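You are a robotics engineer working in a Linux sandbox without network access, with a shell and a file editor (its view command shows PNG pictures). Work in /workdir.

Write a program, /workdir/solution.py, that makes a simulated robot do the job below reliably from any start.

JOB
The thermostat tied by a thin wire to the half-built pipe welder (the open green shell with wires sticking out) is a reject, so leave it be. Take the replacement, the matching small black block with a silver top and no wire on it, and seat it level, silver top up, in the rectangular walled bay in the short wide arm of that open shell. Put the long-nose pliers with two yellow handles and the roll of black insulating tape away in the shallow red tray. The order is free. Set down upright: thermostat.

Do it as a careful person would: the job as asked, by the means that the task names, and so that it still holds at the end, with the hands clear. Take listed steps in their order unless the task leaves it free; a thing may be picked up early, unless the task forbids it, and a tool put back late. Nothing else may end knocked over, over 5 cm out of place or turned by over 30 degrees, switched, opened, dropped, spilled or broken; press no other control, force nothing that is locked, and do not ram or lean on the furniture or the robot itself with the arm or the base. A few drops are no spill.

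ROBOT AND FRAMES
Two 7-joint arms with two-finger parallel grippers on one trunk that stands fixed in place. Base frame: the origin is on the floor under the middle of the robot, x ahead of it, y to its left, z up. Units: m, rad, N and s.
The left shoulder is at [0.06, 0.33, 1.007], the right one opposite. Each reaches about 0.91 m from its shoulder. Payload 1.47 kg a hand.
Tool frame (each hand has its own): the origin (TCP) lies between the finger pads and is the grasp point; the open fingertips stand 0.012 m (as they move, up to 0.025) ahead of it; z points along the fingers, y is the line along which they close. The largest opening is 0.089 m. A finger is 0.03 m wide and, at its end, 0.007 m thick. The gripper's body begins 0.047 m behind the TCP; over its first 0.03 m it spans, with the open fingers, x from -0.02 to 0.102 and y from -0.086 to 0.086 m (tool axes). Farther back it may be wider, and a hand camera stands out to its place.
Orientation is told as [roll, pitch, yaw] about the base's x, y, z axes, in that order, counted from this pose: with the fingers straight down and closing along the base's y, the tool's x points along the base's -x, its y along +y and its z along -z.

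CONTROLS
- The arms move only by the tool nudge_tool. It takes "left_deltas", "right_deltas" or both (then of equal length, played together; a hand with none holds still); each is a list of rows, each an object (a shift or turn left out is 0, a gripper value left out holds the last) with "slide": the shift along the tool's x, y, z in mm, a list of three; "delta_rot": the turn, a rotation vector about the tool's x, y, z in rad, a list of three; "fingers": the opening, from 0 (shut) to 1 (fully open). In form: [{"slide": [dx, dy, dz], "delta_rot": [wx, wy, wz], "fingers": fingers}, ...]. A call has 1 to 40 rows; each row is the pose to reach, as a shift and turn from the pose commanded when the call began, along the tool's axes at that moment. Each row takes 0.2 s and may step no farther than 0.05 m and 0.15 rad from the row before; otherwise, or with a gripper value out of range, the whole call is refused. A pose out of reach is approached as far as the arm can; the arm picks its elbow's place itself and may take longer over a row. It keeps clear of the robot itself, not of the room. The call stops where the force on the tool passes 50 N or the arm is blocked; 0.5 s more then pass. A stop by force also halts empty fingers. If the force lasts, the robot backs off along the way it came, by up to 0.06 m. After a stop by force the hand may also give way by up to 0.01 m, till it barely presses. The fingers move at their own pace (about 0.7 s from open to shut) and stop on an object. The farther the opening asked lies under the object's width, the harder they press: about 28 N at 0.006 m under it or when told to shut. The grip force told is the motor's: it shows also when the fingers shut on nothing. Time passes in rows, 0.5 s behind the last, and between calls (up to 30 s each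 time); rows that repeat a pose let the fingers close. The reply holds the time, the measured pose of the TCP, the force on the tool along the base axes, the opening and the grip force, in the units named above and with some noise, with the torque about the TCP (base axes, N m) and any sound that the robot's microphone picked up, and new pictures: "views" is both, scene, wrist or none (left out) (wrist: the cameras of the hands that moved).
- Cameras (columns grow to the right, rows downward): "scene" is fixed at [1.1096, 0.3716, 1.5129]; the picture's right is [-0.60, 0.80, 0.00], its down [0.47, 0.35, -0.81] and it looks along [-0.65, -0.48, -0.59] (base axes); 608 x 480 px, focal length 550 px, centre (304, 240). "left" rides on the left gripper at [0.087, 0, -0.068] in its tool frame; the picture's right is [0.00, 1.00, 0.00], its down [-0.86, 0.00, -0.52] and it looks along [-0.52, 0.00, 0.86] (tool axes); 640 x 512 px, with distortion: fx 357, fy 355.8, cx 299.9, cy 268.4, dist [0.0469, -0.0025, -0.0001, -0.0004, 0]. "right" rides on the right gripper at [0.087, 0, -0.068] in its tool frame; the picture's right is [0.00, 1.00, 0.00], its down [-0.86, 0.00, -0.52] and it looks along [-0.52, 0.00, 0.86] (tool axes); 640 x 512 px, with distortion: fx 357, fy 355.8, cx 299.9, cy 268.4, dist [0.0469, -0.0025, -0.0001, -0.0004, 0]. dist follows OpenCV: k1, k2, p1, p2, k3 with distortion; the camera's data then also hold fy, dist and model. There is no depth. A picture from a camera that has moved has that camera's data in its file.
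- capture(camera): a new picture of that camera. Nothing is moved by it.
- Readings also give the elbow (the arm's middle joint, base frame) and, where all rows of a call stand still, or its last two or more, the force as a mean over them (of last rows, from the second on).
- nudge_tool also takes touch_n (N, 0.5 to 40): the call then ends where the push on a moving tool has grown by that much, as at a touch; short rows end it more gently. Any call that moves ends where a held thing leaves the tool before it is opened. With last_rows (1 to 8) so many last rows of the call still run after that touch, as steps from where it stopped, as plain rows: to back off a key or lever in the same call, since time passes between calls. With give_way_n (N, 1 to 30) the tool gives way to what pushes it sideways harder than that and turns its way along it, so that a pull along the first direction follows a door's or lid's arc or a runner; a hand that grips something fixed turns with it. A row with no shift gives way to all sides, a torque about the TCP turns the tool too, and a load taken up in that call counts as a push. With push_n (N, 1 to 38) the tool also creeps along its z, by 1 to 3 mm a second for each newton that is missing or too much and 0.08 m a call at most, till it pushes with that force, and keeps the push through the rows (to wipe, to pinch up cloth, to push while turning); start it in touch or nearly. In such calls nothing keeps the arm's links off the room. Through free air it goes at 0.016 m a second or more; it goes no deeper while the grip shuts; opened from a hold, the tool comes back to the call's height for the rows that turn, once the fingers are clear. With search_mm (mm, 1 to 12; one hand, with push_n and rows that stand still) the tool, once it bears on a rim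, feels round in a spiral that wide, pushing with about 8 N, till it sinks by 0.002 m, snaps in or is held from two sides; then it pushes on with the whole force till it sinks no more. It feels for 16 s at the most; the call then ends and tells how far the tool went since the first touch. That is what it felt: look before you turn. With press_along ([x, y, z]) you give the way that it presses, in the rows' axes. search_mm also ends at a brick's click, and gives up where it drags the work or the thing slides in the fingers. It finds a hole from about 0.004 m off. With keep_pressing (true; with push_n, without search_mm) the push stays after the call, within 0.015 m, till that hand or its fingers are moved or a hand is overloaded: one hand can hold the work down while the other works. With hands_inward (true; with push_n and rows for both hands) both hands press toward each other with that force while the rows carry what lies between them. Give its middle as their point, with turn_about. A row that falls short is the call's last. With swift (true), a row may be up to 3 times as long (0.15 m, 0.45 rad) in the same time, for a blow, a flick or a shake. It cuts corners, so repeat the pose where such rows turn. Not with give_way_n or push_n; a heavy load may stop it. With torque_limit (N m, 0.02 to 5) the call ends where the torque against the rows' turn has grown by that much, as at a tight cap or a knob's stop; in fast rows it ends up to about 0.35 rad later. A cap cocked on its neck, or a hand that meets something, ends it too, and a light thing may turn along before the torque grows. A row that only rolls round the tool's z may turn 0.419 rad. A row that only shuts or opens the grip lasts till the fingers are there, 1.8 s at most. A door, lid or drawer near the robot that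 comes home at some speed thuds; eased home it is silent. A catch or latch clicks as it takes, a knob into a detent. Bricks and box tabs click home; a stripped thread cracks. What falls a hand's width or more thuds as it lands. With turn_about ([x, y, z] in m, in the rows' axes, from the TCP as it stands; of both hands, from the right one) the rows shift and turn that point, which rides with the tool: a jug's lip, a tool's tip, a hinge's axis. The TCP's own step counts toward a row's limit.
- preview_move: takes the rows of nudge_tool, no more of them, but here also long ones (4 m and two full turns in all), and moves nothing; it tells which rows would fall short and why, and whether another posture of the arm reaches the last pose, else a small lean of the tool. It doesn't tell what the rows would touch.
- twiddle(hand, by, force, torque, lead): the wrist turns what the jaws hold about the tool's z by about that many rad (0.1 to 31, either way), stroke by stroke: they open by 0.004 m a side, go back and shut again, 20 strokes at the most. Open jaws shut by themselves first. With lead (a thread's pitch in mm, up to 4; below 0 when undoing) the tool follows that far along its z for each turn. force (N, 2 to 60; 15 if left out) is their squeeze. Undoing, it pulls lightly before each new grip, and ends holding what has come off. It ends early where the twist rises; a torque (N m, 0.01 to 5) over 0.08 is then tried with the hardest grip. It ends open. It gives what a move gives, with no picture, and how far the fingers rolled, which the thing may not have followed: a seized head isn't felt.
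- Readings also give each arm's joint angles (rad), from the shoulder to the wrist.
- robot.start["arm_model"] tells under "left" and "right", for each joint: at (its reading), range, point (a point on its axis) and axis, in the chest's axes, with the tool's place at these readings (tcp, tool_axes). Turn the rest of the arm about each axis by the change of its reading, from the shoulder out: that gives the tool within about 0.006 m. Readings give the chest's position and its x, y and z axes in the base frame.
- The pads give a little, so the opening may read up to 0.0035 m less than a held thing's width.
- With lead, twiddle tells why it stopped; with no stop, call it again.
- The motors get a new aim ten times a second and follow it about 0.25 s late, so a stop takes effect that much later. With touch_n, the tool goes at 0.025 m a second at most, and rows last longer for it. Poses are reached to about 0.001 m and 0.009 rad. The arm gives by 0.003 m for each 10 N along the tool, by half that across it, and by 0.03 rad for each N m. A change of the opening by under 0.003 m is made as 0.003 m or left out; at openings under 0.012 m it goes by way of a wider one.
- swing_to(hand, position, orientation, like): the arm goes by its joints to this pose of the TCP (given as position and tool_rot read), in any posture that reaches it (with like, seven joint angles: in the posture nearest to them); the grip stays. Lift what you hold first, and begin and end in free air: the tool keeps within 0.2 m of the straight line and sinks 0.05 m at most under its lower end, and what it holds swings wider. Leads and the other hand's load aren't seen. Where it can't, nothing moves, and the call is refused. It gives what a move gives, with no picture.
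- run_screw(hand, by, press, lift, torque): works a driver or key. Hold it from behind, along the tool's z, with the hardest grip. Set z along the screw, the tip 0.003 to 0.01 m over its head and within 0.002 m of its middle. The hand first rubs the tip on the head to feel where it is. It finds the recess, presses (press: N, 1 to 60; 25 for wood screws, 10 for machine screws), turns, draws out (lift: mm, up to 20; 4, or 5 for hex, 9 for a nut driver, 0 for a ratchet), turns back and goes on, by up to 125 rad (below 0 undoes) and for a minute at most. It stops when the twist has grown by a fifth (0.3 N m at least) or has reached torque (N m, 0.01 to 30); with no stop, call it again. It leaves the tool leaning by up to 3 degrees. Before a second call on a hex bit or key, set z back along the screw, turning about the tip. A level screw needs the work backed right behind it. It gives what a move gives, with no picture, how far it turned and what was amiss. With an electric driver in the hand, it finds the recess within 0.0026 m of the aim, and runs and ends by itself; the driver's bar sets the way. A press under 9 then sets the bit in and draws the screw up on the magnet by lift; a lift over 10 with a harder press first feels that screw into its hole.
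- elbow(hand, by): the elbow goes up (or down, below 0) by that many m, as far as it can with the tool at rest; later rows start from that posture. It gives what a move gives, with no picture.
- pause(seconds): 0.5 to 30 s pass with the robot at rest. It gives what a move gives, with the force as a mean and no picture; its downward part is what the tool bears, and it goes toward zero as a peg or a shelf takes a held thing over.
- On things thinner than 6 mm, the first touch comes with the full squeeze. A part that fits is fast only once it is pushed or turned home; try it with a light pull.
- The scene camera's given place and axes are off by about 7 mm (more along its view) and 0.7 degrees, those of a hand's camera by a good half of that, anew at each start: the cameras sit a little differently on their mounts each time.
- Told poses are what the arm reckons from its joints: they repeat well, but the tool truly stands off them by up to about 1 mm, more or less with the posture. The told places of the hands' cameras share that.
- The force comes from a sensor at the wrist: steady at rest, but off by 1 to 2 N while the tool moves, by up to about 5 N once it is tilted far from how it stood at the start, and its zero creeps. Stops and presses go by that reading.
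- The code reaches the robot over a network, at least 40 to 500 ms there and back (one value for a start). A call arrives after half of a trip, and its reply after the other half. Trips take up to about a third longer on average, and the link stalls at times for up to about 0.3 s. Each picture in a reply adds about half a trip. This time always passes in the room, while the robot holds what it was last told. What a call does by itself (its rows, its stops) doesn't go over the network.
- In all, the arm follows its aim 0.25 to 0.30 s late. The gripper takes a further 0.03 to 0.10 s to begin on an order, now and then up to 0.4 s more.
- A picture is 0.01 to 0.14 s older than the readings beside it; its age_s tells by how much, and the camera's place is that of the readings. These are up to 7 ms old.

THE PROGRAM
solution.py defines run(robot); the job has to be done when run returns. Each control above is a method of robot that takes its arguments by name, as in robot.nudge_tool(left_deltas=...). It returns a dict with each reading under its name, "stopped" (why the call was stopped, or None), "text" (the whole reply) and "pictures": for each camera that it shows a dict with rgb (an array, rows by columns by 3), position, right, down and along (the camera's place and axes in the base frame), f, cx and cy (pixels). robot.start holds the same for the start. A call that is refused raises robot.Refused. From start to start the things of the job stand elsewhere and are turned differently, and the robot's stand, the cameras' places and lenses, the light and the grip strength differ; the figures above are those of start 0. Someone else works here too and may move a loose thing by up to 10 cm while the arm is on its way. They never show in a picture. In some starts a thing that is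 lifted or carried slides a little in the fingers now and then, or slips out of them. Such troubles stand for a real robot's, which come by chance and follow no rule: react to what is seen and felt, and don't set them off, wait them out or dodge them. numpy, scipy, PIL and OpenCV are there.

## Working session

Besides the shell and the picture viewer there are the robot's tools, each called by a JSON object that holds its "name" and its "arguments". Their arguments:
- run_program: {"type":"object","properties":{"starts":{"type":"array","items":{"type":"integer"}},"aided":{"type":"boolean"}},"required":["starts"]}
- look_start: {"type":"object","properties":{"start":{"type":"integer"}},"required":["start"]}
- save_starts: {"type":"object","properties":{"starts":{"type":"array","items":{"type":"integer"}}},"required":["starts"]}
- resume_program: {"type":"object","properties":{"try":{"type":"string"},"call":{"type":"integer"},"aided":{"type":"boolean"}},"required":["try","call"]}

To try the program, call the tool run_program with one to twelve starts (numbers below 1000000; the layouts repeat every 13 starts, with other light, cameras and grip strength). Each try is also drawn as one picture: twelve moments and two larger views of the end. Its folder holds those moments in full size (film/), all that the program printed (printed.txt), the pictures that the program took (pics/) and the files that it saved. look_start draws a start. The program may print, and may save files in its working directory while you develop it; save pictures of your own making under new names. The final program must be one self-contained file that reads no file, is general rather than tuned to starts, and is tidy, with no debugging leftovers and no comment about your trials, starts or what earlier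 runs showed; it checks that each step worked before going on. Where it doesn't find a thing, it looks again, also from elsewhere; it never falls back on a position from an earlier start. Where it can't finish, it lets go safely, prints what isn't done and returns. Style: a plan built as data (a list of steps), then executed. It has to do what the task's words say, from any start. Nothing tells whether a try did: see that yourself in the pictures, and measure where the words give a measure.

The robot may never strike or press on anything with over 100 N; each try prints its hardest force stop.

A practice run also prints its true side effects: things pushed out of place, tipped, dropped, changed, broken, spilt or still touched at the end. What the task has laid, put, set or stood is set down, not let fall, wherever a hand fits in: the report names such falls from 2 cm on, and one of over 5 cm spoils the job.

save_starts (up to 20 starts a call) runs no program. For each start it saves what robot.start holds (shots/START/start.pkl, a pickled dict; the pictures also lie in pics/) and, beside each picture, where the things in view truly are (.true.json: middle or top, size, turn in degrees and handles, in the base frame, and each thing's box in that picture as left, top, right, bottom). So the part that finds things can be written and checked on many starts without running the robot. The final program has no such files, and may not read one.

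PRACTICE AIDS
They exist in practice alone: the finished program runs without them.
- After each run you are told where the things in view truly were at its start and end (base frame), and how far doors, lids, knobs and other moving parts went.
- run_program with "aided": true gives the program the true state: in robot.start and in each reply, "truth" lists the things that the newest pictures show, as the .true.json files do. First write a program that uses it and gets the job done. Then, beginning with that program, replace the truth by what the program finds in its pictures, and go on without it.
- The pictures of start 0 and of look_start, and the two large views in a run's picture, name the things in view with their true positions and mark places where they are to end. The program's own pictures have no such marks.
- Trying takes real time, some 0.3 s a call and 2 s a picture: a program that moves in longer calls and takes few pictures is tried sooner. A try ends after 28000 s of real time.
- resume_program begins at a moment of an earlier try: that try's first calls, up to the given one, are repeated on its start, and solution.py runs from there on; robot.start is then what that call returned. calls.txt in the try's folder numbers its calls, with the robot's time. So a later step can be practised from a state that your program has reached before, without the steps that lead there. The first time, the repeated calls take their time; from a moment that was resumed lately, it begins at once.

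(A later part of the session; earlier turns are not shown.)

```bash
cd /workdir && cat src/50_hand.py
```

```text
# ---------------------------------------------------------------- moving a hand

FINGERS_DOWN = np.diag([1.0, -1.0, -1.0])
WRIST_BACK, WRIST_OFFSET, LONGEST_STRETCH = 0.247, 0.076, 0.638
SAFE_HEIGHT = BENCH + 0.10                  # an empty hand travels with its TCP this high or higher
STIRRING, PATIENCE = 0.001, 20              # share of a picture that changes when things move; looks to wait for
SIGHT = np.array([-np.sin(0.3), 0, np.cos(0.3)])        # a ray of the hand camera well clear of the fingers


def tool_rotation(facing, lean=0.0):
    """Fingers down with the camera on the `facing` side, then swung toward that side by `lean`."""
    return turn(facing * UP) @ FINGERS_DOWN @ turn((0, lean, 0))


def facing_and_lean(rotation):
    """Splits a tool's turn into the side its camera is on and a tilt about a level axis."""
    axis = np.cross(-UP, rotation[:, 2])
    lean = unit(axis) * np.arctan2(np.linalg.norm(axis), -rotation[2, 2])
    return heading(turn(-lean) @ rotation), lean


class Hand:
    def __init__(self, robot, side):
        self.robot, self.side, self.sign = robot, side, 1 if side == "left" else -1
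        self.shoulder = np.array([0.06, 0.33 * self.sign, 1.007])
        self.rest = pose((0.40, 0.45 * self.sign, 1.08), tool_rotation(0.0))
        self.mount, self.mount_support, self.bench_rgb = CAMERA_ON_TOOL, 0.0, None
        self.read(robot.start)
        self.aim = self.tool

    def read(self, reply):
        rotation = Rotation.from_euler("xyz", reply[f"{self.side}_tool_rot"]).as_matrix() @ np.diag([-1, 1, -1])
        self.tool = pose(reply[f"{self.side}_position"], rotation)
        self.opening = reply[f"{self.side}_gripper_width"]
        self.holding = reply[f"{self.side}_gripper_force"] > 5 and self.opening > 0.003
        self.roll = self.sign * reply[f"{self.side}_joint angles"][6]
        self.reply = reply

    def nudge(self, rows, **options):
        try:
            self.read(self.robot.nudge_tool(**{f"{self.side}_deltas": rows}, **options))
        except self.robot.Refused as refusal:
            raise Trouble(f"the {self.side} arm refused: {refusal}") from refusal

    def azimuth(self, point):
        return np.arctan2(point[1] - self.shoulder[1], point[0] - self.shoulder[0])

    def strain(self, tools):
        """The cost of reaching these tool poses: infinite past the arm's length or the wrist's stop."""
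        back = np.einsum("...ji,...j->...i", tools[..., :3, :3], self.shoulder - tools[..., :3, 3])
        stretch = np.hypot(back[..., 2] + WRIST_BACK, np.hypot(back[..., 0], back[..., 1]) - WRIST_OFFSET)
        roll = np.abs(np.arctan2(back[..., 1], -back[..., 0]))
        cost = 2 * ramp(stretch, 0.60, LONGEST_STRETCH) + 0.1 * roll ** 2
        return np.where((stretch < LONGEST_STRETCH) & (roll < 2.35), cost, np.inf)

    def between(self, start, goal, shares, roll=0.0):
        """Poses on the way from start to goal, turning the way round that the wrist allows."""
        ends = []
        for tool, near in ((start, roll), (goal, 0.0)):
            facing, lean = facing_and_lean(tool[:3, :3])
            middle = self.azimuth(tool[:3, 3]) + near
            ends.append(np.r_[tool[:3, 3], middle + wrapped(facing - middle), lean])
        return np.array([pose(point[:3], turn(point[4:]) @ tool_rotation(point[3]))
                         for point in ends[0] + np.outer(shares, ends[1] - ends[0])])

    def rows(self, start, goal, pace, roll):
        """Poses of evenly spaced rows, at most `pace` apart and turning no faster than fits that."""
        step = difference(*self.between(start, goal, (0, 0.01), roll))
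        swing = min(0.13, 0.02 + 4 * pace)
        count = int(100 * max(np.linalg.norm(step[:3]) / pace, np.linalg.norm(step[3:]) / swing)) + 1
        return list(self.between(start, goal, np.arange(1, count + 1) / count, roll))

    def move(self, *goals, pace=0.04, opening=None, touch=None, picture=False):
        """Go through the goals in straight lines. With `touch` (N), gives whether it met something."""
        path = self.rows(self.aim, goals[0], pace, self.roll)
        for start, goal in zip(goals, goals[1:]):
            path += self.rows(start, goal, pace, 0.0)
        path += path[-1:] if picture else []
        while path:
            part, path = path[:40], path[40:]
            steps = [difference(self.aim, tool) for tool in part]
            rows = [{"slide": (step[:3] / MM).tolist(), "delta_rot": step[3:].tolist()} for step in steps]
            if opening is not None:
                rows[0]["fingers"] = min(opening / FULL_OPENING, 1.0)
            options = {"touch_n": touch} if touch else {}
            if picture and not path:
                options["views"] = "wrist"
            self.nudge(rows, **options)
            miss, stopped = difference(part[-1], self.tool), self.reply["stopped"]
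            self.aim = self.tool
            if stopped and touch and "force" in stopped:
                return True
            if stopped or np.linalg.norm(miss[:3]) > 0.006:
                raise Trouble(f"the {self.side} arm {stopped or 'did not get there'}")
            self.aim = nudged(part[-1], 0.35 * miss)        # readings scatter around the pose commanded
        return False

    def grip(self, opening):
        self.nudge([{"fingers": min(opening / FULL_OPENING, 1.0)}])
        if self.reply["stopped"]:
            self.aim = self.tool

    def narrow(self, opening):
        """Close nearly to this opening in small steps, drawing back by as much as the fingertips advance."""
        widths = np.linspace(self.opening, opening, max(int((self.opening - opening) / 0.0035), 1) + 1)
        slides = np.outer(fingertip(self.opening) - fingertip(widths[1:]), UP)
        self.nudge([{"slide": (slide / MM).tolist(), "fingers": width / FULL_OPENING}
                    for slide, width in zip(slides, widths)])
        self.aim = self.tool if self.reply["stopped"] else self.aim @ pose(slides[-1])

    def drag(self, shift, force):
        """Keep pressing on what lies under the fingertips, and draw it along."""
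        slides = np.outer(np.linspace(0, 1, 24), shift @ self.aim[:3, :3] / MM)
        self.nudge([{"slide": slide.tolist()} for slide in slides], push_n=force)
        self.aim = self.tool

    def rise(self):
        """Take the hand straight up from among the things."""
        if self.aim[2, 3] < SAFE_HEIGHT - 0.02:
            self.move(shifted(self.aim, (SAFE_HEIGHT - 0.015 - self.aim[2, 3]) * UP), pace=0.015)

    def travel(self, goal, **options):
        """Take the empty hand up, across and down to a pose."""
        self.rise()
        drop = min(SAFE_HEIGHT, self.aim[2, 3]) - goal[2, 3]
        self.move(*([shifted(goal, drop * UP)] if drop > 0 else []), goal, **options)

    def park(self):
        if apart(self.aim, self.rest) > 0.02:
            self.travel(self.rest)

    def view(self, fingers=False):
        """What the hand's camera shows now, with or without the part where the fingers are."""
        picture = self.reply["pictures"].get(self.side) or self.robot.capture(camera=self.side)["pictures"][self.side]
        view = View(picture, self.tool, self.mount, None if fingers else self.opening, self.bench_rgb)
        self.bench_rgb = view.bench_rgb
        return view

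    def wait_for_rest(self):
        """Hold still until nothing moves in the camera's picture, or patience ends."""
        view = self.view()
        for _ in range(PATIENCE):
            self.read(self.robot.pause(seconds=4))
            view, earlier = self.view(), view
            if view.change(earlier) < STIRRING:
                break

    def look(self, target, distance, lean=0.28):
        """Look at a point from about that far, as nearly and as steeply from above as the arm allows."""
        facing = self.azimuth(target)
        for short, farther, more in product(np.arange(0, 1, 0.1), (0, 0.08, 0.2), np.arange(0, 0.6, 0.06)):
            rotation, aim = tool_rotation(facing, lean + more), target - short * bearing(facing)
            tool = pose(aim - rotation @ (CAMERA_ON_TOOL[:3, 3] + (distance + farther) * SIGHT), rotation)
            if self.strain(tool) < 1.0:
                break
        self.travel(tool, opening=0.036, picture=True)
        if self.mount_support < 0.75:
            mount, support = camera_mount(self.reply["pictures"][self.side], self.opening)
            if support > max(0.55, self.mount_support):
                self.mount, self.mount_support = mount, support
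        return self.view()

    def look_aside(self, shift):
        """Look again after a shift to that side or the opposite one, whichever is nearer to the shoulder."""
        self.move(shifted(self.aim, np.copysign(1, shift @ (self.shoulder - self.aim[:3, 3])) * shift), picture=True)
        return self.view()
```

```bash
cd /workdir && ls -la view/ends057.png view/bays057.png; ls runs | tail -30; cat runs/057_start527/printed.txt; grep -v '^  #' runs/057_start527/log.txt | cut -c1-220 | tail -90
```

```text
-rw-r--r-- 1 agent agent 1140826 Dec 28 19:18 view/bays057.png
-rw-r--r-- 1 agent agent 2605700 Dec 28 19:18 view/ends057.png
047_start516
047_start517
047_start519
048_start507
049_start507
050_start507
051_start507
052_start507
053_start507
054_start507
055_start507
056_start1807
056_start1809
056_start1814
056_start1817
056_start1818
056_start1819
057_start520
057_start521
057_start522
057_start523
057_start524
057_start525
057_start527
057_start528
057_start529
057_start530
057_start531
057_start532
058_start527
seat the spare thermostat in the shell's bay: the left arm stopped in row 6 (left hand): the held thing left the tool; the commanded pose is now the measured one; looking again
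put the long-nose pliers in the red tray: the right arm stopped in row 7 (right hand): the held thing left the tool; the commanded pose is now the measured one; looking again
put the long-nose pliers in the red tray: the fingers met something beside the pair of pliers; looking again
put the long-nose pliers in the red tray: the fingers met something beside the pair of pliers; looking again
put the long-nose pliers in the red tray: the fingers met something beside the pair of pliers; looking again
put the long-nose pliers in the red tray: the fingers met something beside the pair of pliers; looking again
put the long-nose pliers in the red tray: the fingers met something beside the pair of pliers; looking again
put the long-nose pliers in the red tray: the fingers met something beside the pair of pliers; looking again
put the long-nose pliers in the red tray: the fingers met something beside the pair of pliers; looking again
put the long-nose pliers in the red tray: the fingers met something beside the pair of pliers; looking again
put the long-nose pliers in the red tray: the pair of pliers has slipped in the fingers; looking again
put the long-nose pliers in the red tray: the fingers met something beside the pair of pliers; looking again
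done: seat the spare thermostat in the shell's bay
done: put the insulating tape in the red tray
done: put the long-nose pliers in the red tray
done: leave the red tray where it stoodgrep: runs/057_start527/log.txt: No such file or directory
```

View /workdir/view/ends057.png

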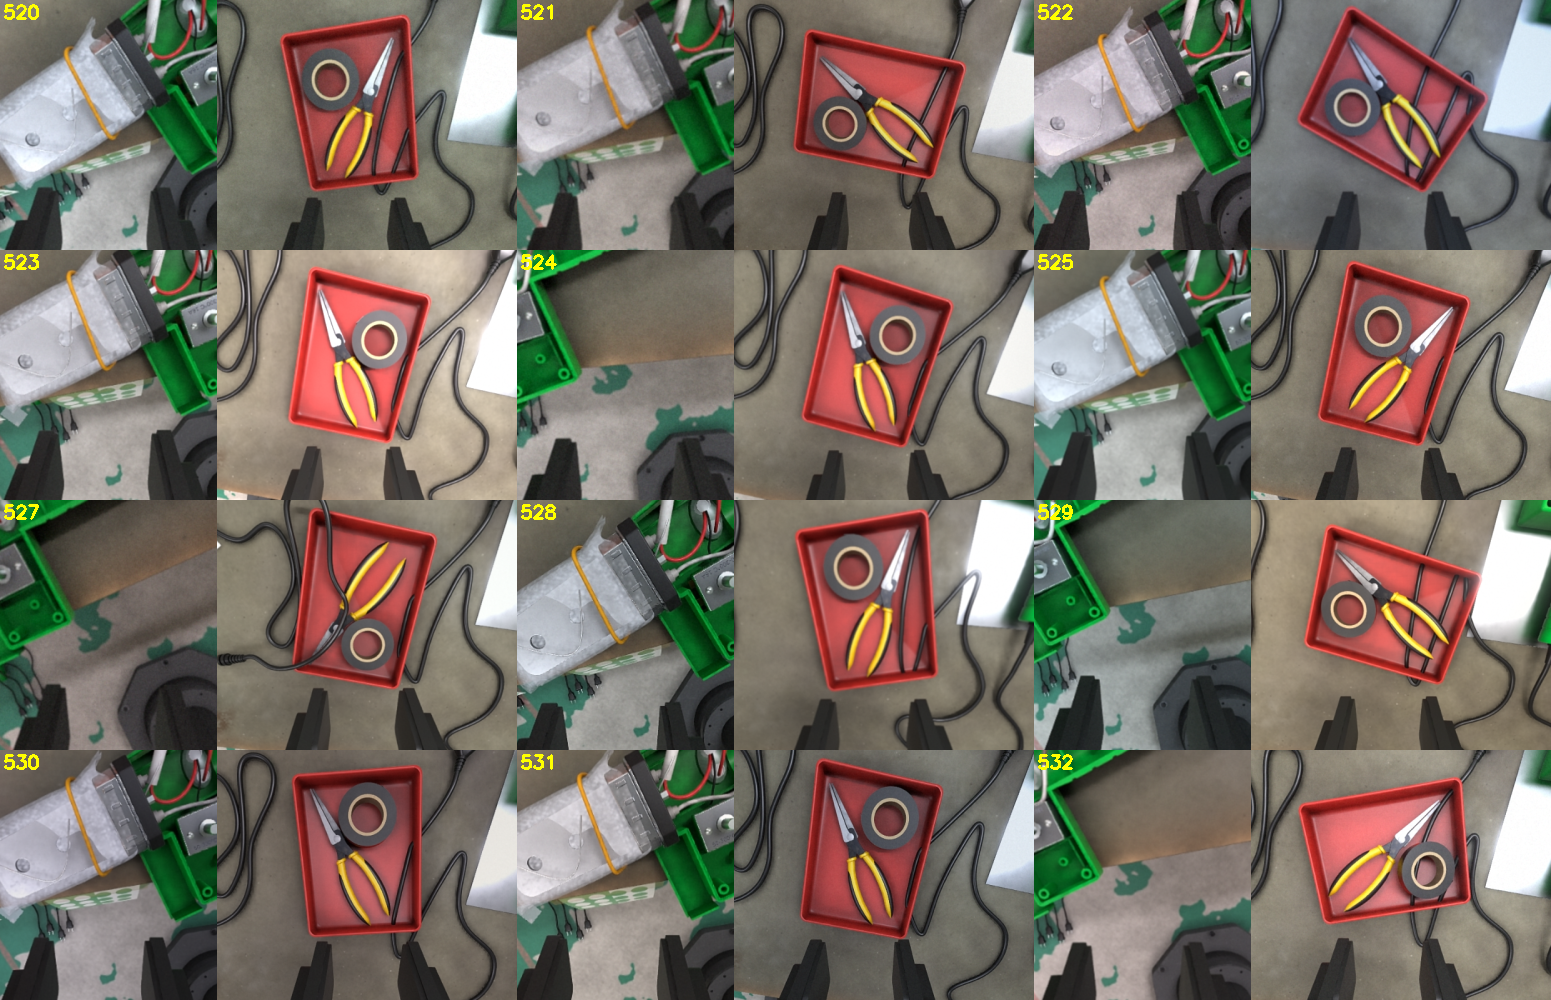

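View /workdir/view/bays057.png

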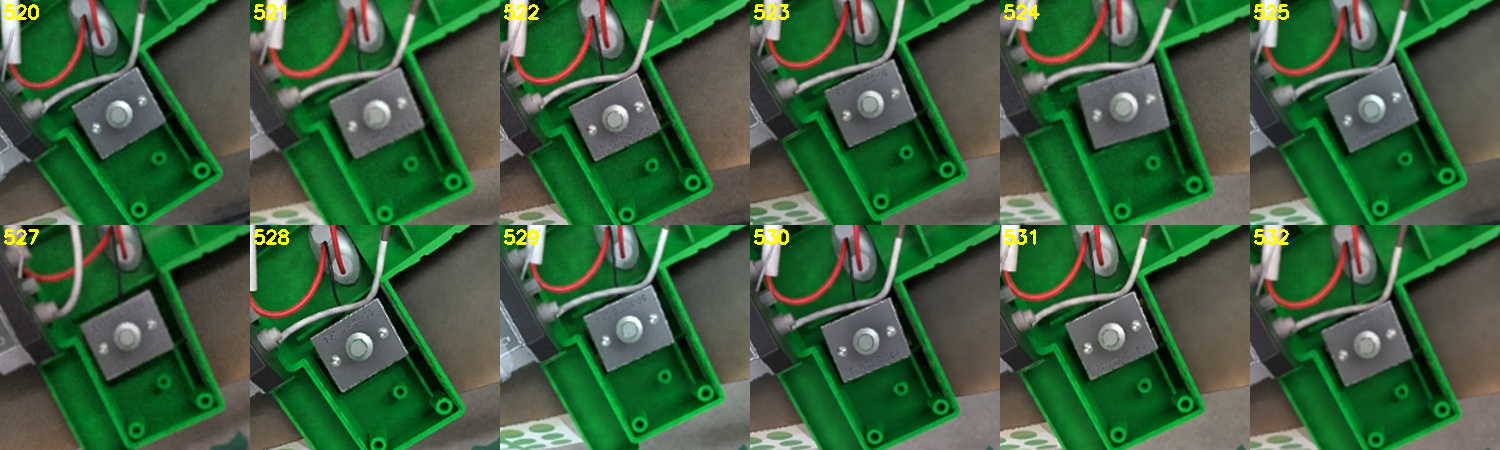

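```bash
cd /workdir && sed -n 50,130p runs/057_start527/calls.txt | cut -c1-200; ls runs/057_start527/pics | tr '\n' ' '; ls runs/058_start527 runs/058_start527/pics | tr '\n' ' '; cat tools/tail.py
```

```text
50 170.1 s nudge_tool
51 176.9 s nudge_tool
52 178.2 s nudge_tool
53 180.5 s nudge_tool
54 182.0 s nudge_tool
55 183.4 s nudge_tool
56 184.2 s nudge_tool
57 186.3 s nudge_tool
58 187.6 s nudge_tool
59 189.4 s nudge_tool
60 192.0 s nudge_tool
61 193.7 s nudge_tool
62 205.4 s nudge_tool
63 206.8 s nudge_tool
64 208.9 s nudge_tool
65 210.5 s nudge_tool
66 212.6 s nudge_tool
67 215.0 s nudge_tool
68 216.7 s nudge_tool
69 227.1 s nudge_tool
70 228.6 s nudge_tool
71 230.7 s nudge_tool
72 232.3 s nudge_tool
73 234.5 s nudge_tool
74 237.0 s nudge_tool
75 238.8 s nudge_tool
76 248.8 s nudge_tool
77 250.1 s nudge_tool
78 252.3 s nudge_tool
79 253.9 s nudge_tool
80 255.9 s nudge_tool
81 258.3 s nudge_tool
82 260.1 s nudge_tool
83 271.5 s nudge_tool
84 273.1 s nudge_tool
85 275.3 s nudge_tool
86 276.9 s nudge_tool
87 278.9 s nudge_tool
88 281.3 s nudge_tool
89 283.1 s nudge_tool
90 294.9 s nudge_tool
91 296.3 s nudge_tool
92 298.6 s nudge_tool
93 300.2 s nudge_tool
94 302.4 s nudge_tool
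95 304.8 s nudge_tool
96 306.6 s nudge_tool
97 318.2 s nudge_tool
98 319.6 s nudge_tool
99 322.0 s nudge_tool
100 323.6 s nudge_tool
101 325.6 s nudge_tool
102 327.9 s nudge_tool
103 329.6 s nudge_tool
104 341.2 s nudge_tool
105 342.6 s nudge_tool
106 344.9 s nudge_tool
107 346.5 s nudge_tool
108 348.7 s nudge_tool
109 351.0 s nudge_tool
110 352.7 s nudge_tool
111 358.3 s nudge_tool
112 361.9 s nudge_tool
113 364.8 s nudge_tool
114 368.9 s nudge_tool
115 370.7 s nudge_tool
116 377.1 s nudge_tool
117 380.3 s nudge_tool
118 382.4 s nudge_tool
119 384.0 s nudge_tool
120 389.8 s nudge_tool
121 392.1 s nudge_tool
122 393.9 s nudge_tool
123 405.1 s nudge_tool
124 406.4 s nudge_tool
125 408.7 s nudge_tool
126 414.5 s nudge_tool
127 416.6 s nudge_tool
128 420.1 s nudge_tool
129 422.6 s nudge_tool
130 425.3 s nudge_tool
000_left.json 000_left.png 000_right.json 000_right.png 000_scene.json 000_scene.png 003_right.json 003_right.png 007_left.json 007_left.png 008_left.json 008_left.png 010_left.json 010_left.png 012_left.json 012_left.png 017_left.json 017_left.png 019_left.json 019_left.png 020_left.json 020_left.png 022_left.json 022_left.png 023_left.json 023_left.png 028_left.json 028_left.png 030_left.json 030_left.png 039_left.json 039_left.png 041_left.json 041_left.png 043_left.json 043_left.png 046_right.json 046_right.png 047_right.json 047_right.png 049_right.json 049_right.png 054_right.json 054_right.png 056_right.json 056_right.png 061_right.json 061_right.png 063_right.json 063_right.png 066_right.json 066_right.png 067_right.json 067_right.png 068_right.json 068_right.png 069_right.json 069_right.png 071_right.json 071_right.png 072_right.json 072_right.png 079_right.json 079_right.png 082_right.json 082_right.png 083_right.json 083_right.png 084_right.json 084_right.png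 085_right.json 085_right.png 090_right.json 090_right.png 091_right.json 091_right.png 092_right.json 092_right.png 094_right.json 094_right.png 099_right.json 099_right.png 100_right.json 100_right.png 101_right.json 101_right.png 102_right.json 102_right.png 107_right.json 107_right.png 108_right.json 108_right.png 109_right.json 109_right.png 110_right.json 110_right.png 115_right.json 115_right.png 116_right.json 116_right.png 117_right.json 117_right.png 118_right.json 118_right.png 123_right.json 123_right.png 124_right.json 124_right.png 125_right.json 125_right.png 126_right.json 126_right.png 131_right.json 131_right.png 132_right.json 132_right.png 133_right.json 133_right.png 134_right.json 134_right.png 139_right.json 139_right.png 140_right.json 140_right.png 141_right.json 141_right.png 142_right.json 142_right.png 145_left.json 145_left.png 146_left.json 146_left.png 147_left.json 147_left.png 149_right.json 149_right.png 150_right.json 150_right.png 152_right.json 152_right.png 153_right.json 153_right.png 154_right.json 154_right.png 155_right.json 155_right.png 156_right.json 156_right.png 161_right.json 161_right.png 167_right.json 167_right.png 168_right.json 168_right.png 169_right.json 169_right.png 170_right.json 170_right.png 171_right.json 171_right.png 176_right.json 176_right.png 177_right.json 177_right.png 178_right.json 178_right.png 179_right.json 179_right.png 185_right.json 185_right.png 191_right.json 191_right.png 192_right.json 192_right.png 193_right.json 193_right.png 194_right.json 194_right.png 201_right.json 201_right.png 203_right.json 203_right.png 204_right.json 204_right.png 205_right.json 205_right.png 206_right.json 206_right.png 211_right.json 211_right.png 212_right.json 212_right.png 213_right.json 213_right.png 214_right.json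 214_right.png 221_right.json 221_right.png 222_right.json 222_right.png 226_right.json 226_right.png 228_right.json 228_right.png 230_right.json 230_right.png 232_right.json 232_right.png 233_right.json 233_right.png 234_right.json 234_right.png 236_right.json 236_right.png 238_left.json 238_left.png 239_left.json 239_left.png 240_left.json 240_left.png 241_left.json 241_left.png 242_left.json 242_left.png 245_right.json 245_right.png 246_right.json 246_right.png 247_right.json 247_right.png 248_right.json 248_right.png 249_right.json 249_right.png 250_right.json 250_right.png 251_right.json 251_right.png runs/058_start527: calls.txt film film.png pics printed.txt solution.py  runs/058_start527/pics: 186_right.json 186_right.png 

# ======== DEV TAIL
from collections import Counter
import pickle as _pk, time as _tm, traceback as _tb
_LOG = open('log.txt', 'w')
_TRUTH, _REC = {}, []
def log(*a):
    _LOG.write(' '.join(str(x) for x in a) + '\n'); _LOG.flush()
_print = print
def print(*a):
    log('PRINT', *a); _print(*a)
np.set_printoptions(precision=1, suppress=True, linewidth=200)
def _v(M): return np.r_[M[:3, 3] * 1000, np.degrees([tilt(M), heading(M)])]
_NAMES = {THERMOSTAT: 'spare thermostat', SHELL: 'thermostat bay of the half-built welder', PLIERS: 'long-nose pliers', TAPE: 'insulating tape', TRAY: 'thermostat tray'}
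def _t(kind):
    t = _TRUTH.get(_NAMES[kind])
    if not t: return ''
    extra = _TRUTH.get('long-nose pliers moving arm', {}).get('pivot') if kind is PLIERS else t.get('foot_top_z')
    return f"TRUE {t.get('centre', t.get('top'))} yaw {t.get('yaw')} tilt {t.get('tilt')} {extra}"
class _Robot:
    def __init__(s, r): s.r, s.start, s.Refused, s.n = r, r.start, r.Refused, 0
    def __getattr__(s, name):
        def call(**k):
            r = getattr(s.r, name)(**k); s.n += 1
            for t in r.get('truth', []): _TRUTH[t['name']] = t
            side = k.get('camera') or k.get('hand') or ('left' if 'left_deltas' in k else 'right')
            if side == 'scene': side = 'left'
            if name == 'capture':
                log(f'  #{s.n} capture', side, list(r)); return r
            snd = [l for l in r['text'].split('\n') if 'sound' in l.lower() or 'heard' in l.lower()]
            log(f"  #{s.n} {r['time']} {name[:5]} {side[0]} n={len(k.get(side + '_deltas', []))} {r[side + '_position']} w {r[side + '_gripper_width']} {r[side + '_gripper_force']} F {r[side + '_wrist_force']} q {np.round(r[side + '_joint angles'], 1).tolist()} el {r[side + '_elbow'][2]}", 'touch' if 'touch_n' in k else '', 'PIC' if r['pictures'] else '', (r['stopped'] or '')[:110], *snd)
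            _REC.append((s.n, {a: b for a, b in r.items() if a not in ('pictures',)}))
            return r
        return call
def _wrap(owner, name, after):
    f = getattr(owner, name) if not isinstance(owner, dict) else owner[name]
    def g(*a, **k):
        t0 = _tm.process_time()
        try: r = f(*a, **k)
        except Trouble as e:
            log('TROUBLE in', name, e); raise
        after(r, _tm.process_time() - t0, *a, **k); return r
    setattr(owner, name, g) if not isinstance(owner, dict) else owner.__setitem__(name, g)
_wrap(Eyes, 'spot', lambda r, dt, s, view, kind, centre, radius, *a, **k: log(f'    spot {kind.name} r={radius} {dt:.1f}s', *[f'{x.likeness:.2f}*{x.support:.2f} {_v(x.pose)}' for x in r[:3]]))
_wrap(Eyes, 'locate', lambda r, dt, s, kind, *a, **k: log('LOCATED', kind.name, _v(s.known[kind]), _t(kind)))
def _plan(p, dt, s, *a):
    if isinstance(p, Slide): return log('PLAN SLIDE', _v(p.tool), '->', _v(p.shift @ p.tool), f'gap {dt:.1f}s')
    if isinstance(p, Drag): return log('PLAN DRAG', p.kind.name, _v(p.tool), p.shift * 1e3)
    tool = p.start @ p.grasp.tool
    log(f'PLAN {p.kind.name} {p.hand.side} {type(p.goal).__name__} cost {p.cost:.1f} pads {p.grasp.pads * 1e3} open {p.grasp.opening * 1e3:.0f} lean {np.degrees(np.arctan2(tool[2, 0], -tool[2, 2])):.0f}>{np.degrees(np.arctan2((p.place @ p.grasp.tool)[2, 0], -(p.place @ p.grasp.tool)[2, 2])):.0f} tilt {np.degrees(tilt(p.start)):.0f}>{np.degrees(tilt(p.place)):.0f} start {_v(p.start)} place {_v(p.place)} gaps pick {1e3 * p.room.gaps(p.room.solids, tool, gripper_points(p.grasp.opening)):.1f} place {1e3 * p.room.gaps(p.room.solids, p.place @ p.grasp.tool, gripper_points(p.grasp.width + RELEASE)):.1f} body {1e3 * p.room.gaps(p.room.solids, p.place, BODIES[p.kind]):.1f} {dt:.1f}s')
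_wrap(Job, 'choose', _plan)
def _fit(r, dt, view, kind, start, slack=None, **k):
    if slack: log(f'    refit {kind.name} support {r[1]:.2f} moved {difference(start, r[0]) * 1e3}', _t(kind))
_wrap(globals(), 'fit_thing', _fit)
_wrap(globals(), 'fit_held', lambda r, dt, view, kind, e, pads: log(f'    held {kind.name} support {r[1]:.2f} moved {difference(e @ pose(pads), r[0] @ pose(pads)) * 1e3} at {_v(r[0])} {dt:.1f}s', _t(kind)))
_wrap(globals(), 'camera_mount', lambda r, dt, *a: log(f'    mount {r[1]:.2f} {difference(CAMERA_ON_TOOL, r[0]) * 1e3}'))
_wrap(globals(), 'wire_strength', lambda r, dt, *a: log(f'    wire {r:.2f}'))
_wrap(Job, 'set_down', lambda r, dt, p, place, way: log(f'SET DOWN {p.kind.name} off {difference(place, p.hand.tool @ p.held) * 1e3} tips {moved(inverse(place) @ p.hand.tool, gripper_points(p.hand.opening))[:, 2].min() * 1e3:.1f}'))
Job.set_down = staticmethod(Job.set_down)
_wrap(globals(), 'fit_aslant', lambda r, dt, views, kind, level: log(f'    aslant {kind.name} support {r[1]:.2f} at {_v(r[0])} {dt:.1f}s', _t(kind)))
_wrap(globals(), 'fit_tumbled', lambda r, dt, views, kind, *a: log(f'    TUMBLED {kind.name} match {r[1]:.2f} at {_v(r[0])} {dt:.1f}s', _t(kind)))
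_wrap(Job, 'check_place', lambda r, dt, s, p, view: log(f'    PLACE moved {difference(p.place, r) * 1e3}'))
_run = run
def run(robot):
    try: _run(_Robot(robot))
    except Exception:
        log(_tb.format_exc()); raise
    finally: _pk.dump(_REC, open('rec.pkl', 'wb'))
_wrap(View, 'change', lambda r, dt, *a: log(f'    CHANGE {r:.4f}', _t(TRAY)))
```

```bash
cd /workdir && cat src/10_geometry.py src/20_views.py
```

```text
"""Seat the spare thermostat in the pipe welder's bay; put pliers and tape in the red tray.

Things are found by matching their shapes in the hand cameras' pictures. Grasps and places
are chosen by checking the gripper's shape and the arm's reach against what was seen.
Lengths are in m and angles in rad; a pose is a 4 x 4 matrix in the base frame.
"""
from dataclasses import dataclass, replace
from itertools import product

import cv2
import numpy as np
from scipy.spatial.transform import Rotation

MM = 0.001
BENCH = 0.800                               # height of the bench top
UP = np.array([0.0, 0.0, 1.0])


class Trouble(Exception):
    """A step did not work; the text says why."""


# ---------------------------------------------------------------- poses

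def turn(vector):
    return Rotation.from_rotvec(vector).as_matrix()


def pose(position=(0, 0, 0), rotation=None):
    matrix = np.tile(np.eye(4), (*np.shape(position)[:-1], 1, 1))
    matrix[..., :3, 3] = position
    if rotation is not None:
        matrix[..., :3, :3] = rotation
    return matrix


def flat_pose(x, y, z, yaw):
    return pose((x, y, z), turn(yaw * UP))


def shifted(matrix, shift):
    return pose(matrix[:3, 3] + shift, matrix[:3, :3])


def moved(matrix, points):
    return np.asarray(points) @ matrix[:3, :3].T + matrix[:3, 3]


def placed(poses, points):
    """The points as they lie at each of the poses."""
    return points @ np.swapaxes(poses[..., :3, :3], -1, -2) + poses[..., None, :3, 3]


def inverse(matrix):
    return np.linalg.inv(matrix)


def nudged(matrix, change):
    """A pose shifted and turned about its own origin, along its own axes."""
    return matrix @ pose(change[..., :3], turn(change[..., 3:]))


def difference(start, end):
    """The shift and turn that nudge one pose into the other."""
    offset = inverse(start) @ end
    return np.r_[offset[:3, 3], Rotation.from_matrix(offset[:3, :3]).as_rotvec()]


def heading(matrix):
    return np.arctan2(matrix[1, 0], matrix[0, 0])


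def tilt(matrix):
    return np.arccos(np.clip(matrix[2, 2], -1, 1))


def on_bench(matrix):
    return flat_pose(*matrix[:2, 3], BENCH, heading(matrix))


def apart(a, b):
    """Distance between two poses as seen from above."""
    return np.linalg.norm(a[:2, 3] - b[:2, 3])


def wrapped(angle, period=2 * np.pi):
    return (angle + period / 2) % period - period / 2


def unit(vectors):
    return vectors / (np.linalg.norm(vectors, axis=-1, keepdims=True) + 1e-12)


def bearing(angle):
    return np.array([np.cos(angle), np.sin(angle), 0.0])


# ---------------------------------------------------------------- pictures

FULL_OPENING = 0.0888
CAMERA_DIP = np.radians(31.2)
CAMERA_ON_TOOL = pose((0.087, 0, -0.068), np.array([
    [0, -np.cos(CAMERA_DIP), -np.sin(CAMERA_DIP)],
    [1, 0, 0],
    [0, -np.sin(CAMERA_DIP), np.cos(CAMERA_DIP)]]))


def fingertip(opening):
    """How far the fingertips stand ahead of the TCP; they ride on swinging links."""
    return np.sqrt(0.055 ** 2 - (opening / 2 - 0.009) ** 2) - 0.030


def sample(image, pixels):
    """A picture's values at a two-dimensional array of pixels."""
    pixels = np.nan_to_num(pixels).clip(-1e4, 1e4).astype(np.float32)
    return cv2.remap(image, pixels[..., 0], pixels[..., 1], cv2.INTER_LINEAR,
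                     borderMode=cv2.BORDER_REPLICATE)


def blur(image, sigma):
    return cv2.GaussianBlur(image, (0, 0), sigma)


def ramp(values, zero, one):
    return np.clip((values - zero) / (one - zero), 0, 1)


class View:
    """A hand camera's picture, taken with the tool at `tool`; `mount` is the camera's pose on the tool."""

    def __init__(self, picture, tool, mount=CAMERA_ON_TOOL, opening=None, bench_rgb=None):
        self.rgb = picture["rgb"].astype(np.float32)
        self.focal = np.array([picture["f"], picture.get("fy", picture["f"])])
        self.centre = np.array([picture["cx"], picture["cy"]])
        self.radial = np.array(picture.get("dist", (0, 0)))[:2]
        self.tool, self.camera = tool, tool @ mount
        self.eye = self.camera[:3, 3]
        self.clear = np.zeros(self.rgb.shape[:2], np.float32)
        self.clear[3:-3, 3:-3] = 1
        if opening is not None:
            self.hide_fingers(opening)
        self.bench_rgb = self.commonest_colour() if bench_rgb is None else bench_rgb
        self.colours = {}

    def commonest_colour(self):
        """The bench's colour: the median of the dull pixels over the work area."""
        points = np.mgrid[0.6:0.95:0.005, -0.45:0.3:0.005, BENCH:BENCH:1j].reshape(3, -1).T
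        colours = sample(self.rgb, self.pixels(points)[None])[0] + 8
        dull = self.shows(points) & (colours.max(axis=1) < 1.7 * colours.min(axis=1))
        return np.median(colours[dull] if dull.any() else colours, axis=0)

    def hide_fingers(self, opening):
        tip, half = fingertip(opening), opening / 2
        for side in (1, -1):
            corners = [(x, side * (half + y), tip + z) for x in (-0.016, 0.016) for y, z in
                       ((0, 0), (0.008, 0), (0.014, -0.008), (0.024, -0.05), (-0.004, -0.06))]
            self.hide(moved(self.tool, corners))

    def hide(self, points):
        """Leave out the part of the picture that lies behind these points."""
        cv2.fillConvexPoly(self.clear, cv2.convexHull(self.pixels(points).astype(np.int32)), 0)

    def pixels(self, points):
        local = (np.asarray(points) - self.eye) @ self.camera[:3, :3]
        ray = local[..., :2] / np.maximum(local[..., 2:], 1e-3)
        square = np.minimum(np.sum(ray * ray, axis=-1, keepdims=True), 4.0)
        return self.centre + self.focal * ray * (1 + square * (self.radial[0] + square * self.radial[1]))

    def shows(self, points):
        return sample(self.clear, self.pixels(points).reshape(1, -1, 2))[0] > 0.99

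    def scale(self, point):
        """Pixels per mm at a point."""
        return self.focal[0] * MM / max((point - self.eye) @ self.camera[:3, 2], 0.03)

    def change(self, earlier):
        """The share of the picture that differs from an earlier one from the same place."""
        difference = blur(self.channel("grey") - earlier.channel("grey"), 1.5)
        return np.mean(np.abs(difference - np.median(difference)) > 8)

    def channel(self, name):
        """A mix of the picture's colours in which one material stands out bright."""
        red, green, blue = cv2.split(self.rgb)
        return {"grey": lambda: (red + green + blue) / 3,
                "steel": lambda: 2 * blue - np.maximum(red, green),
                "green": lambda: green - 0.5 * np.maximum(red, blue),
                "yellow": lambda: np.minimum(red, green) - blue,
                "red": lambda: 200 * (red - green) / (red + green + 30)}[name]()

    def colour(self, name):
        """How much each pixel looks like a material, from 0 to 1; "not ..." gives the rest."""
        if name.startswith("not "):
            return 1 - self.colour(name[4:])
        if name not in self.colours:
            red, green, blue = cv2.split(np.log((blur(self.rgb, 0.7) + 8) / self.bench_rgb))
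            rosy, cool, light = red - green, blue - (red + green) / 2, (red + green + blue) / 3
            self.colours[name] = {
                "red": lambda: ramp(rosy, 0.25, 0.45) * ramp(blue - green, -0.4, -0.2),
                "yellow": lambda: ramp(cool, -0.3, -0.55) * ramp(np.abs(rosy), 0.45, 0.3),
                "green": lambda: ramp(rosy, -0.4, -0.7) * ramp(blue - green, -0.25, -0.45),
                "steel": lambda: ramp(cool, 0.04, 0.11) * ramp(light, -0.6, -0.3) * ramp(np.abs(rosy), 0.4, 0.25),
                "black": lambda: ramp(cool, 0.04, 0.12) * ramp(light, 0.5, 0.25),
                "dark": lambda: ramp(light, -0.6, -1.0),
                "vivid": lambda: ramp(np.abs(rosy), 0.45, 0.75),
                "card": lambda: ramp(light, -0.25, 0.05) * ramp(np.abs(cool + 0.07), 0.2, 0.12),
                "bench": lambda: ramp(np.abs(cool + 0.1), 0.26, 0.18) * ramp(np.abs(light + 0.1), 0.6, 0.4)
                * ramp(np.abs(rosy), 0.35, 0.2)}[name]()
        return self.colours[name]


# ---------------------------------------------------------------- fitting outlines to a picture

RISE, FALL, STEP, RIDGE = range(4)          # what the picture does across a line, going outward


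def line(start, end, outward, kind, spacing=1.5):
    """Samples along a straight edge given in mm: rows of point, tangent, outward, kind."""
    start, end = np.array(start, float), np.array(end, float)
    count = max(2, int(np.linalg.norm(end - start) / spacing) + 1)
    rest = np.r_[unit(end - start), outward, kind]
    return np.c_[np.linspace(start, end, count) * MM, np.tile(rest, (count, 1))]


def circle(x, y, z, radius, kind, count=16):
    angles = np.linspace(0, 2 * np.pi, count, endpoint=False)
    outward = np.c_[np.cos(angles), np.sin(angles), np.zeros(count)]
    return np.c_[(radius * outward + (x, y, z)) * MM, np.cross(UP, outward), outward, np.full(count, kind)]


def project_outline(view, outline, where):
    """Pixels of an outline's samples, with unit tangents and outward normals."""
    points = outline[:, :3]
    pixels = view.pixels(moved(where, points))
    tangent = unit(view.pixels(moved(where, points + 1e-4 * outline[:, 3:6])) - pixels)
    outward = view.pixels(moved(where, points + 1e-4 * outline[:, 6:9])) - pixels
    normal = tangent[:, ::-1] * (1, -1)
    return pixels, tangent, normal * np.sign(np.sum(normal * outward, axis=1, keepdims=True))


def edge_response(image, pixels, tangent, normal, kinds, reach, ridge):
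    """How well each sample's kind of edge shows at each offset along its normal."""
    pad = int(round(2 * max(ridge, 1.0)))
    steps = np.arange(-2 * reach - pad, 2 * reach + pad + 1) / 2
    across = pixels[:, None] + steps[:, None] * normal[:, None]
    profile = sum(sample(image, across + k * tangent[:, None]) for k in (-1.2, 0, 1.2)) / 3
    middle = np.arange(pad, len(steps) - pad)
    rise = profile[:, middle + 2] - profile[:, middle - 2]
    sides = profile[:, middle + pad], profile[:, middle - pad]
    crest = profile[:, middle] - 0.5 * (sides[0] + sides[1]) - 0.15 * np.abs(sides[0] - sides[1])
    response = np.choose(kinds[:, None], [rise, -rise, np.abs(rise), crest])
    return steps[middle], response


def find_edges(image, pixels, tangent, normal, kinds, reach, ridge):
    """Offset (px) of the best edge near each sample, and its strength."""
    steps, response = edge_response(image, pixels, tangent, normal, kinds, reach, ridge)
    best = np.argmax(response * np.exp(-0.5 * (steps / reach) ** 2), axis=1)
    rows, inner = np.arange(len(best)), best.clip(1, len(steps) - 2)
    before, peak, after = (response[rows, inner + k] for k in (-1, 0, 1))
    fraction = np.clip(0.5 * (before - after) / np.minimum(before - 2 * peak + after, -1e-6), -1, 1)
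    return steps[inner] + 0.5 * fraction, np.where(best == inner, peak, 0)


def fit_outline(shots, start, prior, spread, reaches, contrast, ridge=2.0, least=0.7):
    """Move an outline from `start` onto the edges in `shots`: triples of view, image and outline.

    `spread` says how far each of the six coordinates may stray from `prior`. Gives the pose
    and the support: the share of the visible outline that lies on an edge of that contrast.
    No less than the share `least` of the outline counts as visible.
    """
    def misses(x):
        where = nudged(prior, x * spread)
        return np.concatenate([np.sum((view.pixels(moved(where, points)) - targets) * normal, axis=1)
                               for view, points, targets, normal in matches])

    spread = np.array(spread, float)
    change = difference(prior, start) / spread
    for reach in reaches:
        matches, trust, count = [], [], 0
        for view, image, outline in shots:
            pixels, tangent, normal = project_outline(view, outline, nudged(prior, change * spread))
            offsets, strength = find_edges(image, pixels, tangent, normal, outline[:, 9].astype(int), reach, ridge)
            visible = sample(view.clear, pixels[None])[0] > 0.99
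            used = visible & (strength > contrast)
            matches.append((view, outline[used, :3], (pixels + offsets[:, None] * normal)[used], normal[used]))
            trust = np.r_[trust, np.minimum(strength[used] / (3 * contrast), 1)]
            count += max(visible.sum(), least * len(outline))
        for _ in range(5):
            miss = misses(change)
            slope = np.array([(misses(change + 0.01 * axis) - miss) / 0.01 for axis in np.eye(6)])
            weighted = slope * trust / (1 + (miss / max(0.6, reach / 3)) ** 2)
            change = change - np.linalg.solve(weighted @ slope.T + np.eye(6), weighted @ miss + change)
    return nudged(prior, change * spread), np.sum(ramp(misses(change) ** 2, 4, 0.1)) / count


def ranked(shots, poses, contrast, width):
    """The poses, first those at which the outline shows best; `width` is that of its edges."""
    scores = 0
    for view, image, outline in shots:
        inward, middle, outward = (view.pixels(placed(poses, outline[:, :3] + across * outline[:, 6:9]))
                                   for across in (-width, 0, width))
        inner, outer = sample(image, inward), sample(image, outward)
        crest = sample(image, middle) - np.maximum(outer, inner)
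        response = np.choose(outline[:, 9].astype(int), [outer - inner, inner - outer, np.abs(outer - inner), crest])
        scores = scores + np.sum(np.tanh(response / contrast) * sample(view.clear, middle), axis=1)
    return poses[np.argsort(-scores)]


def poses_around(where, spans, step, turns=((0, 0, 0),)):
    """A pose shifted over a grid along its own axes, with each of the turns."""
    ticks = [np.arange(-round(span / step), round(span / step) + 1) * step for span in spans]
    shifts = np.stack(np.meshgrid(*ticks), axis=-1).reshape(-1, 3)
    return nudged(where, np.hstack([np.tile(shifts, (len(turns), 1)), np.repeat(turns, len(shifts), axis=0)]))
```

```bash
cd /workdir && cat src/30_things.py | head -150; python - <<'E'
from PIL import Image
ims=[Image.open(f'runs/057_start527/pics/{n}_right.png') for n in ('066','082','085','167','177','194')]
W,H=ims[0].size
o=Image.new('RGB',(W*3,H*2))
for i,m in enumerate(ims): o.paste(m,(i%3*W,i//3*H))
o.save('view/a.png')
E
```

```text
# ---------------------------------------------------------------- the things (sizes in mm)

def box_outline(eye, half_x, half_y, low, top, corner, spacing):
    """The silhouette of a box from `eye`: the lower edge of the sides that face it."""
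    edges = []
    for outward, depth, span in (((1, 0), half_x, half_y), ((0, 1), half_y, half_x)):
        for normal in (np.array(outward), -np.array(outward)):
            along = normal[::-1] * (span - corner)
            height = low if normal @ eye[:2] > depth else top
            edges.append(line((*(normal * depth - along), height), (*(normal * depth + along), height),
                              (*normal, 0), FALL, spacing))
    return np.vstack(edges)


def block(from_x, to_x, from_y, to_y):
    return [(from_x, from_y), (to_x, from_y), (to_x, to_y), (from_x, to_y), (from_x, from_y)]


def rectangle(half_x, half_y):
    return block(-half_x, half_x, -half_y, half_y)


def arc(radius, start=0.0, end=2 * np.pi):
    return [radius * bearing(angle)[:2] for angle in np.linspace(start, end, 25)]


def mirrored(points):
    return [(x, -y) for x, y in points]


def flat(polyline, height=0):
    """A polyline in mm as points in m."""
    return np.c_[polyline, np.full(len(polyline), height)] * MM


def spaced(polyline, count):
    """Evenly spaced points along a polyline."""
    way = np.r_[0, np.cumsum(np.linalg.norm(np.diff(polyline, axis=0), axis=1))]
    stops = (np.arange(count) + 0.5) / count * way[-1]
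    return np.array([np.interp(stops, way, column) for column in np.transpose(polyline)]).T


def thermostat_outline(eye):
    return np.vstack([box_outline(eye, 14.4, 11.3, 14.5, 17, 1.0, 1.2), circle(0, 0, 30, 2.4, STEP, 12)])


HELD_THERMOSTAT = np.vstack([
    line((14.3, -10, 16.8), (14.3, 10, 16.8), (1, 0, 0), RIDGE, 0.8), line((13, -9, 0), (13, 9, 0), (1, 0, 0), STEP),
    *[line((13, side * 10.8, 2), (13, side * 10.8, 11), (0, side, 0), STEP) for side in (1, -1)],
    circle(0, 0, 30.7, 2.8, STEP, 20)])


def shell_outline(_):
    """Rims, ribs and bosses of the open shell; the origin lies under the middle of the bay."""
    along_x = [line((start, y, 21.8), (end, y, 21.8), (0, 1, 0), RIDGE)
               for start, end, y in ((-38, 3, 20.05), (-38, 7, -20.05))]
    along_y = [line((x, start, z), (x, end, z), (1, 0, 0), RIDGE) for x, start, end, z in (
        (-42.1, -10, 10, 21.8), (54.7, -17, -5, 21.8), (12.2, -30, -60, 21.5), (44, -30, -60, 21.5),
        (13.7, -8, 12, 10.4), (-13.7, -8, 12, 10.4))]
    bosses = [circle(x, y, 21.3, 2.3, RIDGE, 10) for x, y in ((-36.2, 14.4), (-37.1, -14.5), (49.6, 0.1))]
    return np.vstack(along_x + along_y + bosses)


HEATER = block(3, 60, 23, 125)              # the shell's wrapped heating plate, black and silver like a thermostat
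HANDLE = [(-28, 9.3), (-40, 12.5), (-50, 14.2), (-60, 15.3), (-70, 15.7), (-80, 15.6), (-90, 15), (-102, 13.5)]
PLIERS_SIDE = [(-108, 13), (-100, 18), (-90, 21.5), (-70, 23.5), (-50, 20.5), (-30, 14), (-22, 14), (-20, 9.5),
               (-3, 8.7), (20, 6), (60, 1.5)]
PLIERS_EDGE = PLIERS_SIDE + mirrored(PLIERS_SIDE)[::-1]


def pliers_outline(_, squeeze=0.0):
    """The yellow of the handles, each turned inward by `squeeze`; the origin lies under the pivot."""
    outer = [(-40, 16.6, 9.5), (-60, 18.7, 9.5), (-72, 19, 9.5), (-82, 18.5, 9.5), (-92, 17, 9), (-106, 13.5, 7)]
    inner = [(-29, 5.6, 7), (-40, 9, 7), (-50, 11.2, 7), (-62, 12.4, 7), (-72, 12.4, 7), (-82, 11.5, 7)]
    edges = np.vstack([line(a, b, (0, outward, 0), FALL, 3.5)[:-1]
                       for path, outward in ((outer, 1), (inner, -1)) for a, b in zip(path, path[1:])]
                      + [line((-21.3, 5, 9), (-21.3, 11, 9), (1, 0, 0), FALL, 1.0),
                         line((-28, 13, 6), (-35, 16.2, 6), (0, 1, 0), FALL, 2.0)])
    edges[:, :9] = (edges[:, :9].reshape(-1, 3) @ turn(squeeze * UP).T).reshape(-1, 9)
    return np.vstack([edges, edges * ([1, -1, 1] * 3 + [1])])


def tape_outline(_):
    return circle(0, 0, 19, 19, RIDGE, 48)


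def tray_outline(eye):
    return box_outline(eye, 65.8, 85.9, 1, 29, 8, 4.0)


@dataclass(eq=False)
class Kind:
    """How a thing looks, and what room it takes."""
    name: str
    period: float           # turn after which it looks the same; 0 for a round thing
    patches: list           # (colour, polyline) that make up its top view
    level: float            # height of that top view
    cell: float             # and its grain
    slack: tuple            # how far a match of the top view may be off: mm, rad
    outline: object         # eye -> edges for the fine fit
    channel: str            # in which channel those edges show
    contrast: float         # how strongly at least
    blend: float            # and over what width
    loose: tuple            # how far it may stand off the bench: m, rad
    solids: list            # (polygon, height)
    held: object = None     # its edges as they show between the fingers


THERMOSTAT = Kind(
    name="thermostat", period=np.pi, level=17, cell=2.0, slack=(5, 1.5),
    patches=[("steel", rectangle(11, 8)), ("not steel", rectangle(20, 17)[:3]), ("not steel", rectangle(20, 17)[2:])],
    outline=thermostat_outline, channel="steel", contrast=8, blend=1.5, loose=(0.0005, 0.005),
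    solids=[(rectangle(16.5, 11.3), 17), (arc(5), 30)], held=HELD_THERMOSTAT)
SHELL = Kind(
    name="shell", period=2 * np.pi, level=20, cell=4.0, slack=(16, 0.15),
    patches=[("green", [(-5, -14), (-36, -14), (-36, 26), (-5, 26)]), ("green", [(20, -30), (22, -135)]),
             ("green", [(38, -30), (36, -135)]), ("not green", [(-38, -33), (0, -33), (2, -130)]),
             ("not green", [(68, 20), (68, -33), (56, -130)]), ("not green", [(-54, -18), (-54, 25)]),
             ("not green", [(15, 42), (50, 42)])],
    outline=shell_outline, channel="green", contrast=4, blend=1.8, loose=(0.0005, 0.003),
    solids=[(block(-43, 11, -21, -19.3), 22), (block(-43, 5, 19.3, 38), 22), (block(-43, -41, -21, 21), 22),
            (block(11, 45, -150, -19.3), 26), (block(36, 57, -20, 20), 26), (HEATER, 42)])
PLIERS = Kind(
    name="pair of pliers", period=2 * np.pi, level=8, cell=2.5, slack=(10, 0.06),
    patches=[("yellow", HANDLE), ("yellow", mirrored(HANDLE)), ("not yellow", [(-45, 0), (-105, 0)]),
             ("not yellow", [(-15, 8), (10, 8), (10, -8), (-15, -8)]), ("steel", [(0, 0), (35, 0)])],
    outline=pliers_outline, channel="yellow", contrast=15, blend=3.0, loose=(0.0005, 0.008),
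    solids=[(PLIERS_EDGE, 11)], held=pliers_outline(None, 0.122) + 0.002 * np.eye(10)[0])
TAPE = Kind(
    name="tape", period=0.0, level=19, cell=1.5, slack=(4, 0.0),
    patches=[(colour, arc(radius, k * np.pi / 2, (k + 1) * np.pi / 2))
             for k in range(4) for colour, radius in (("card", 19), ("black", 26))],
    outline=tape_outline, channel="grey", contrast=15, blend=3.0, loose=(0.001, 0.05),
    solids=[(arc(31), 19)], held=tape_outline(None))
TRAY = Kind(
    name="tray", period=np.pi, level=30, cell=4.0, slack=(10, 0.12),
    patches=[(colour, rectangle(65 + grow, 85 + grow)[k:k + 2])
             for k in range(4) for colour, grow in (("red", -8), ("not red", 14))],
    outline=tray_outline, channel="red", contrast=12, blend=4.0, loose=(0.004, 0.04),
    solids=[(wall, 30) for side in (1, -1)
            for wall in (block(62 * side, 65 * side, -85, 85), block(-65, 65, 82 * side, 85 * side))])


# ---------------------------------------------------------------- finding things in a picture

class Grid:
    """A square raster over the bench."""
```

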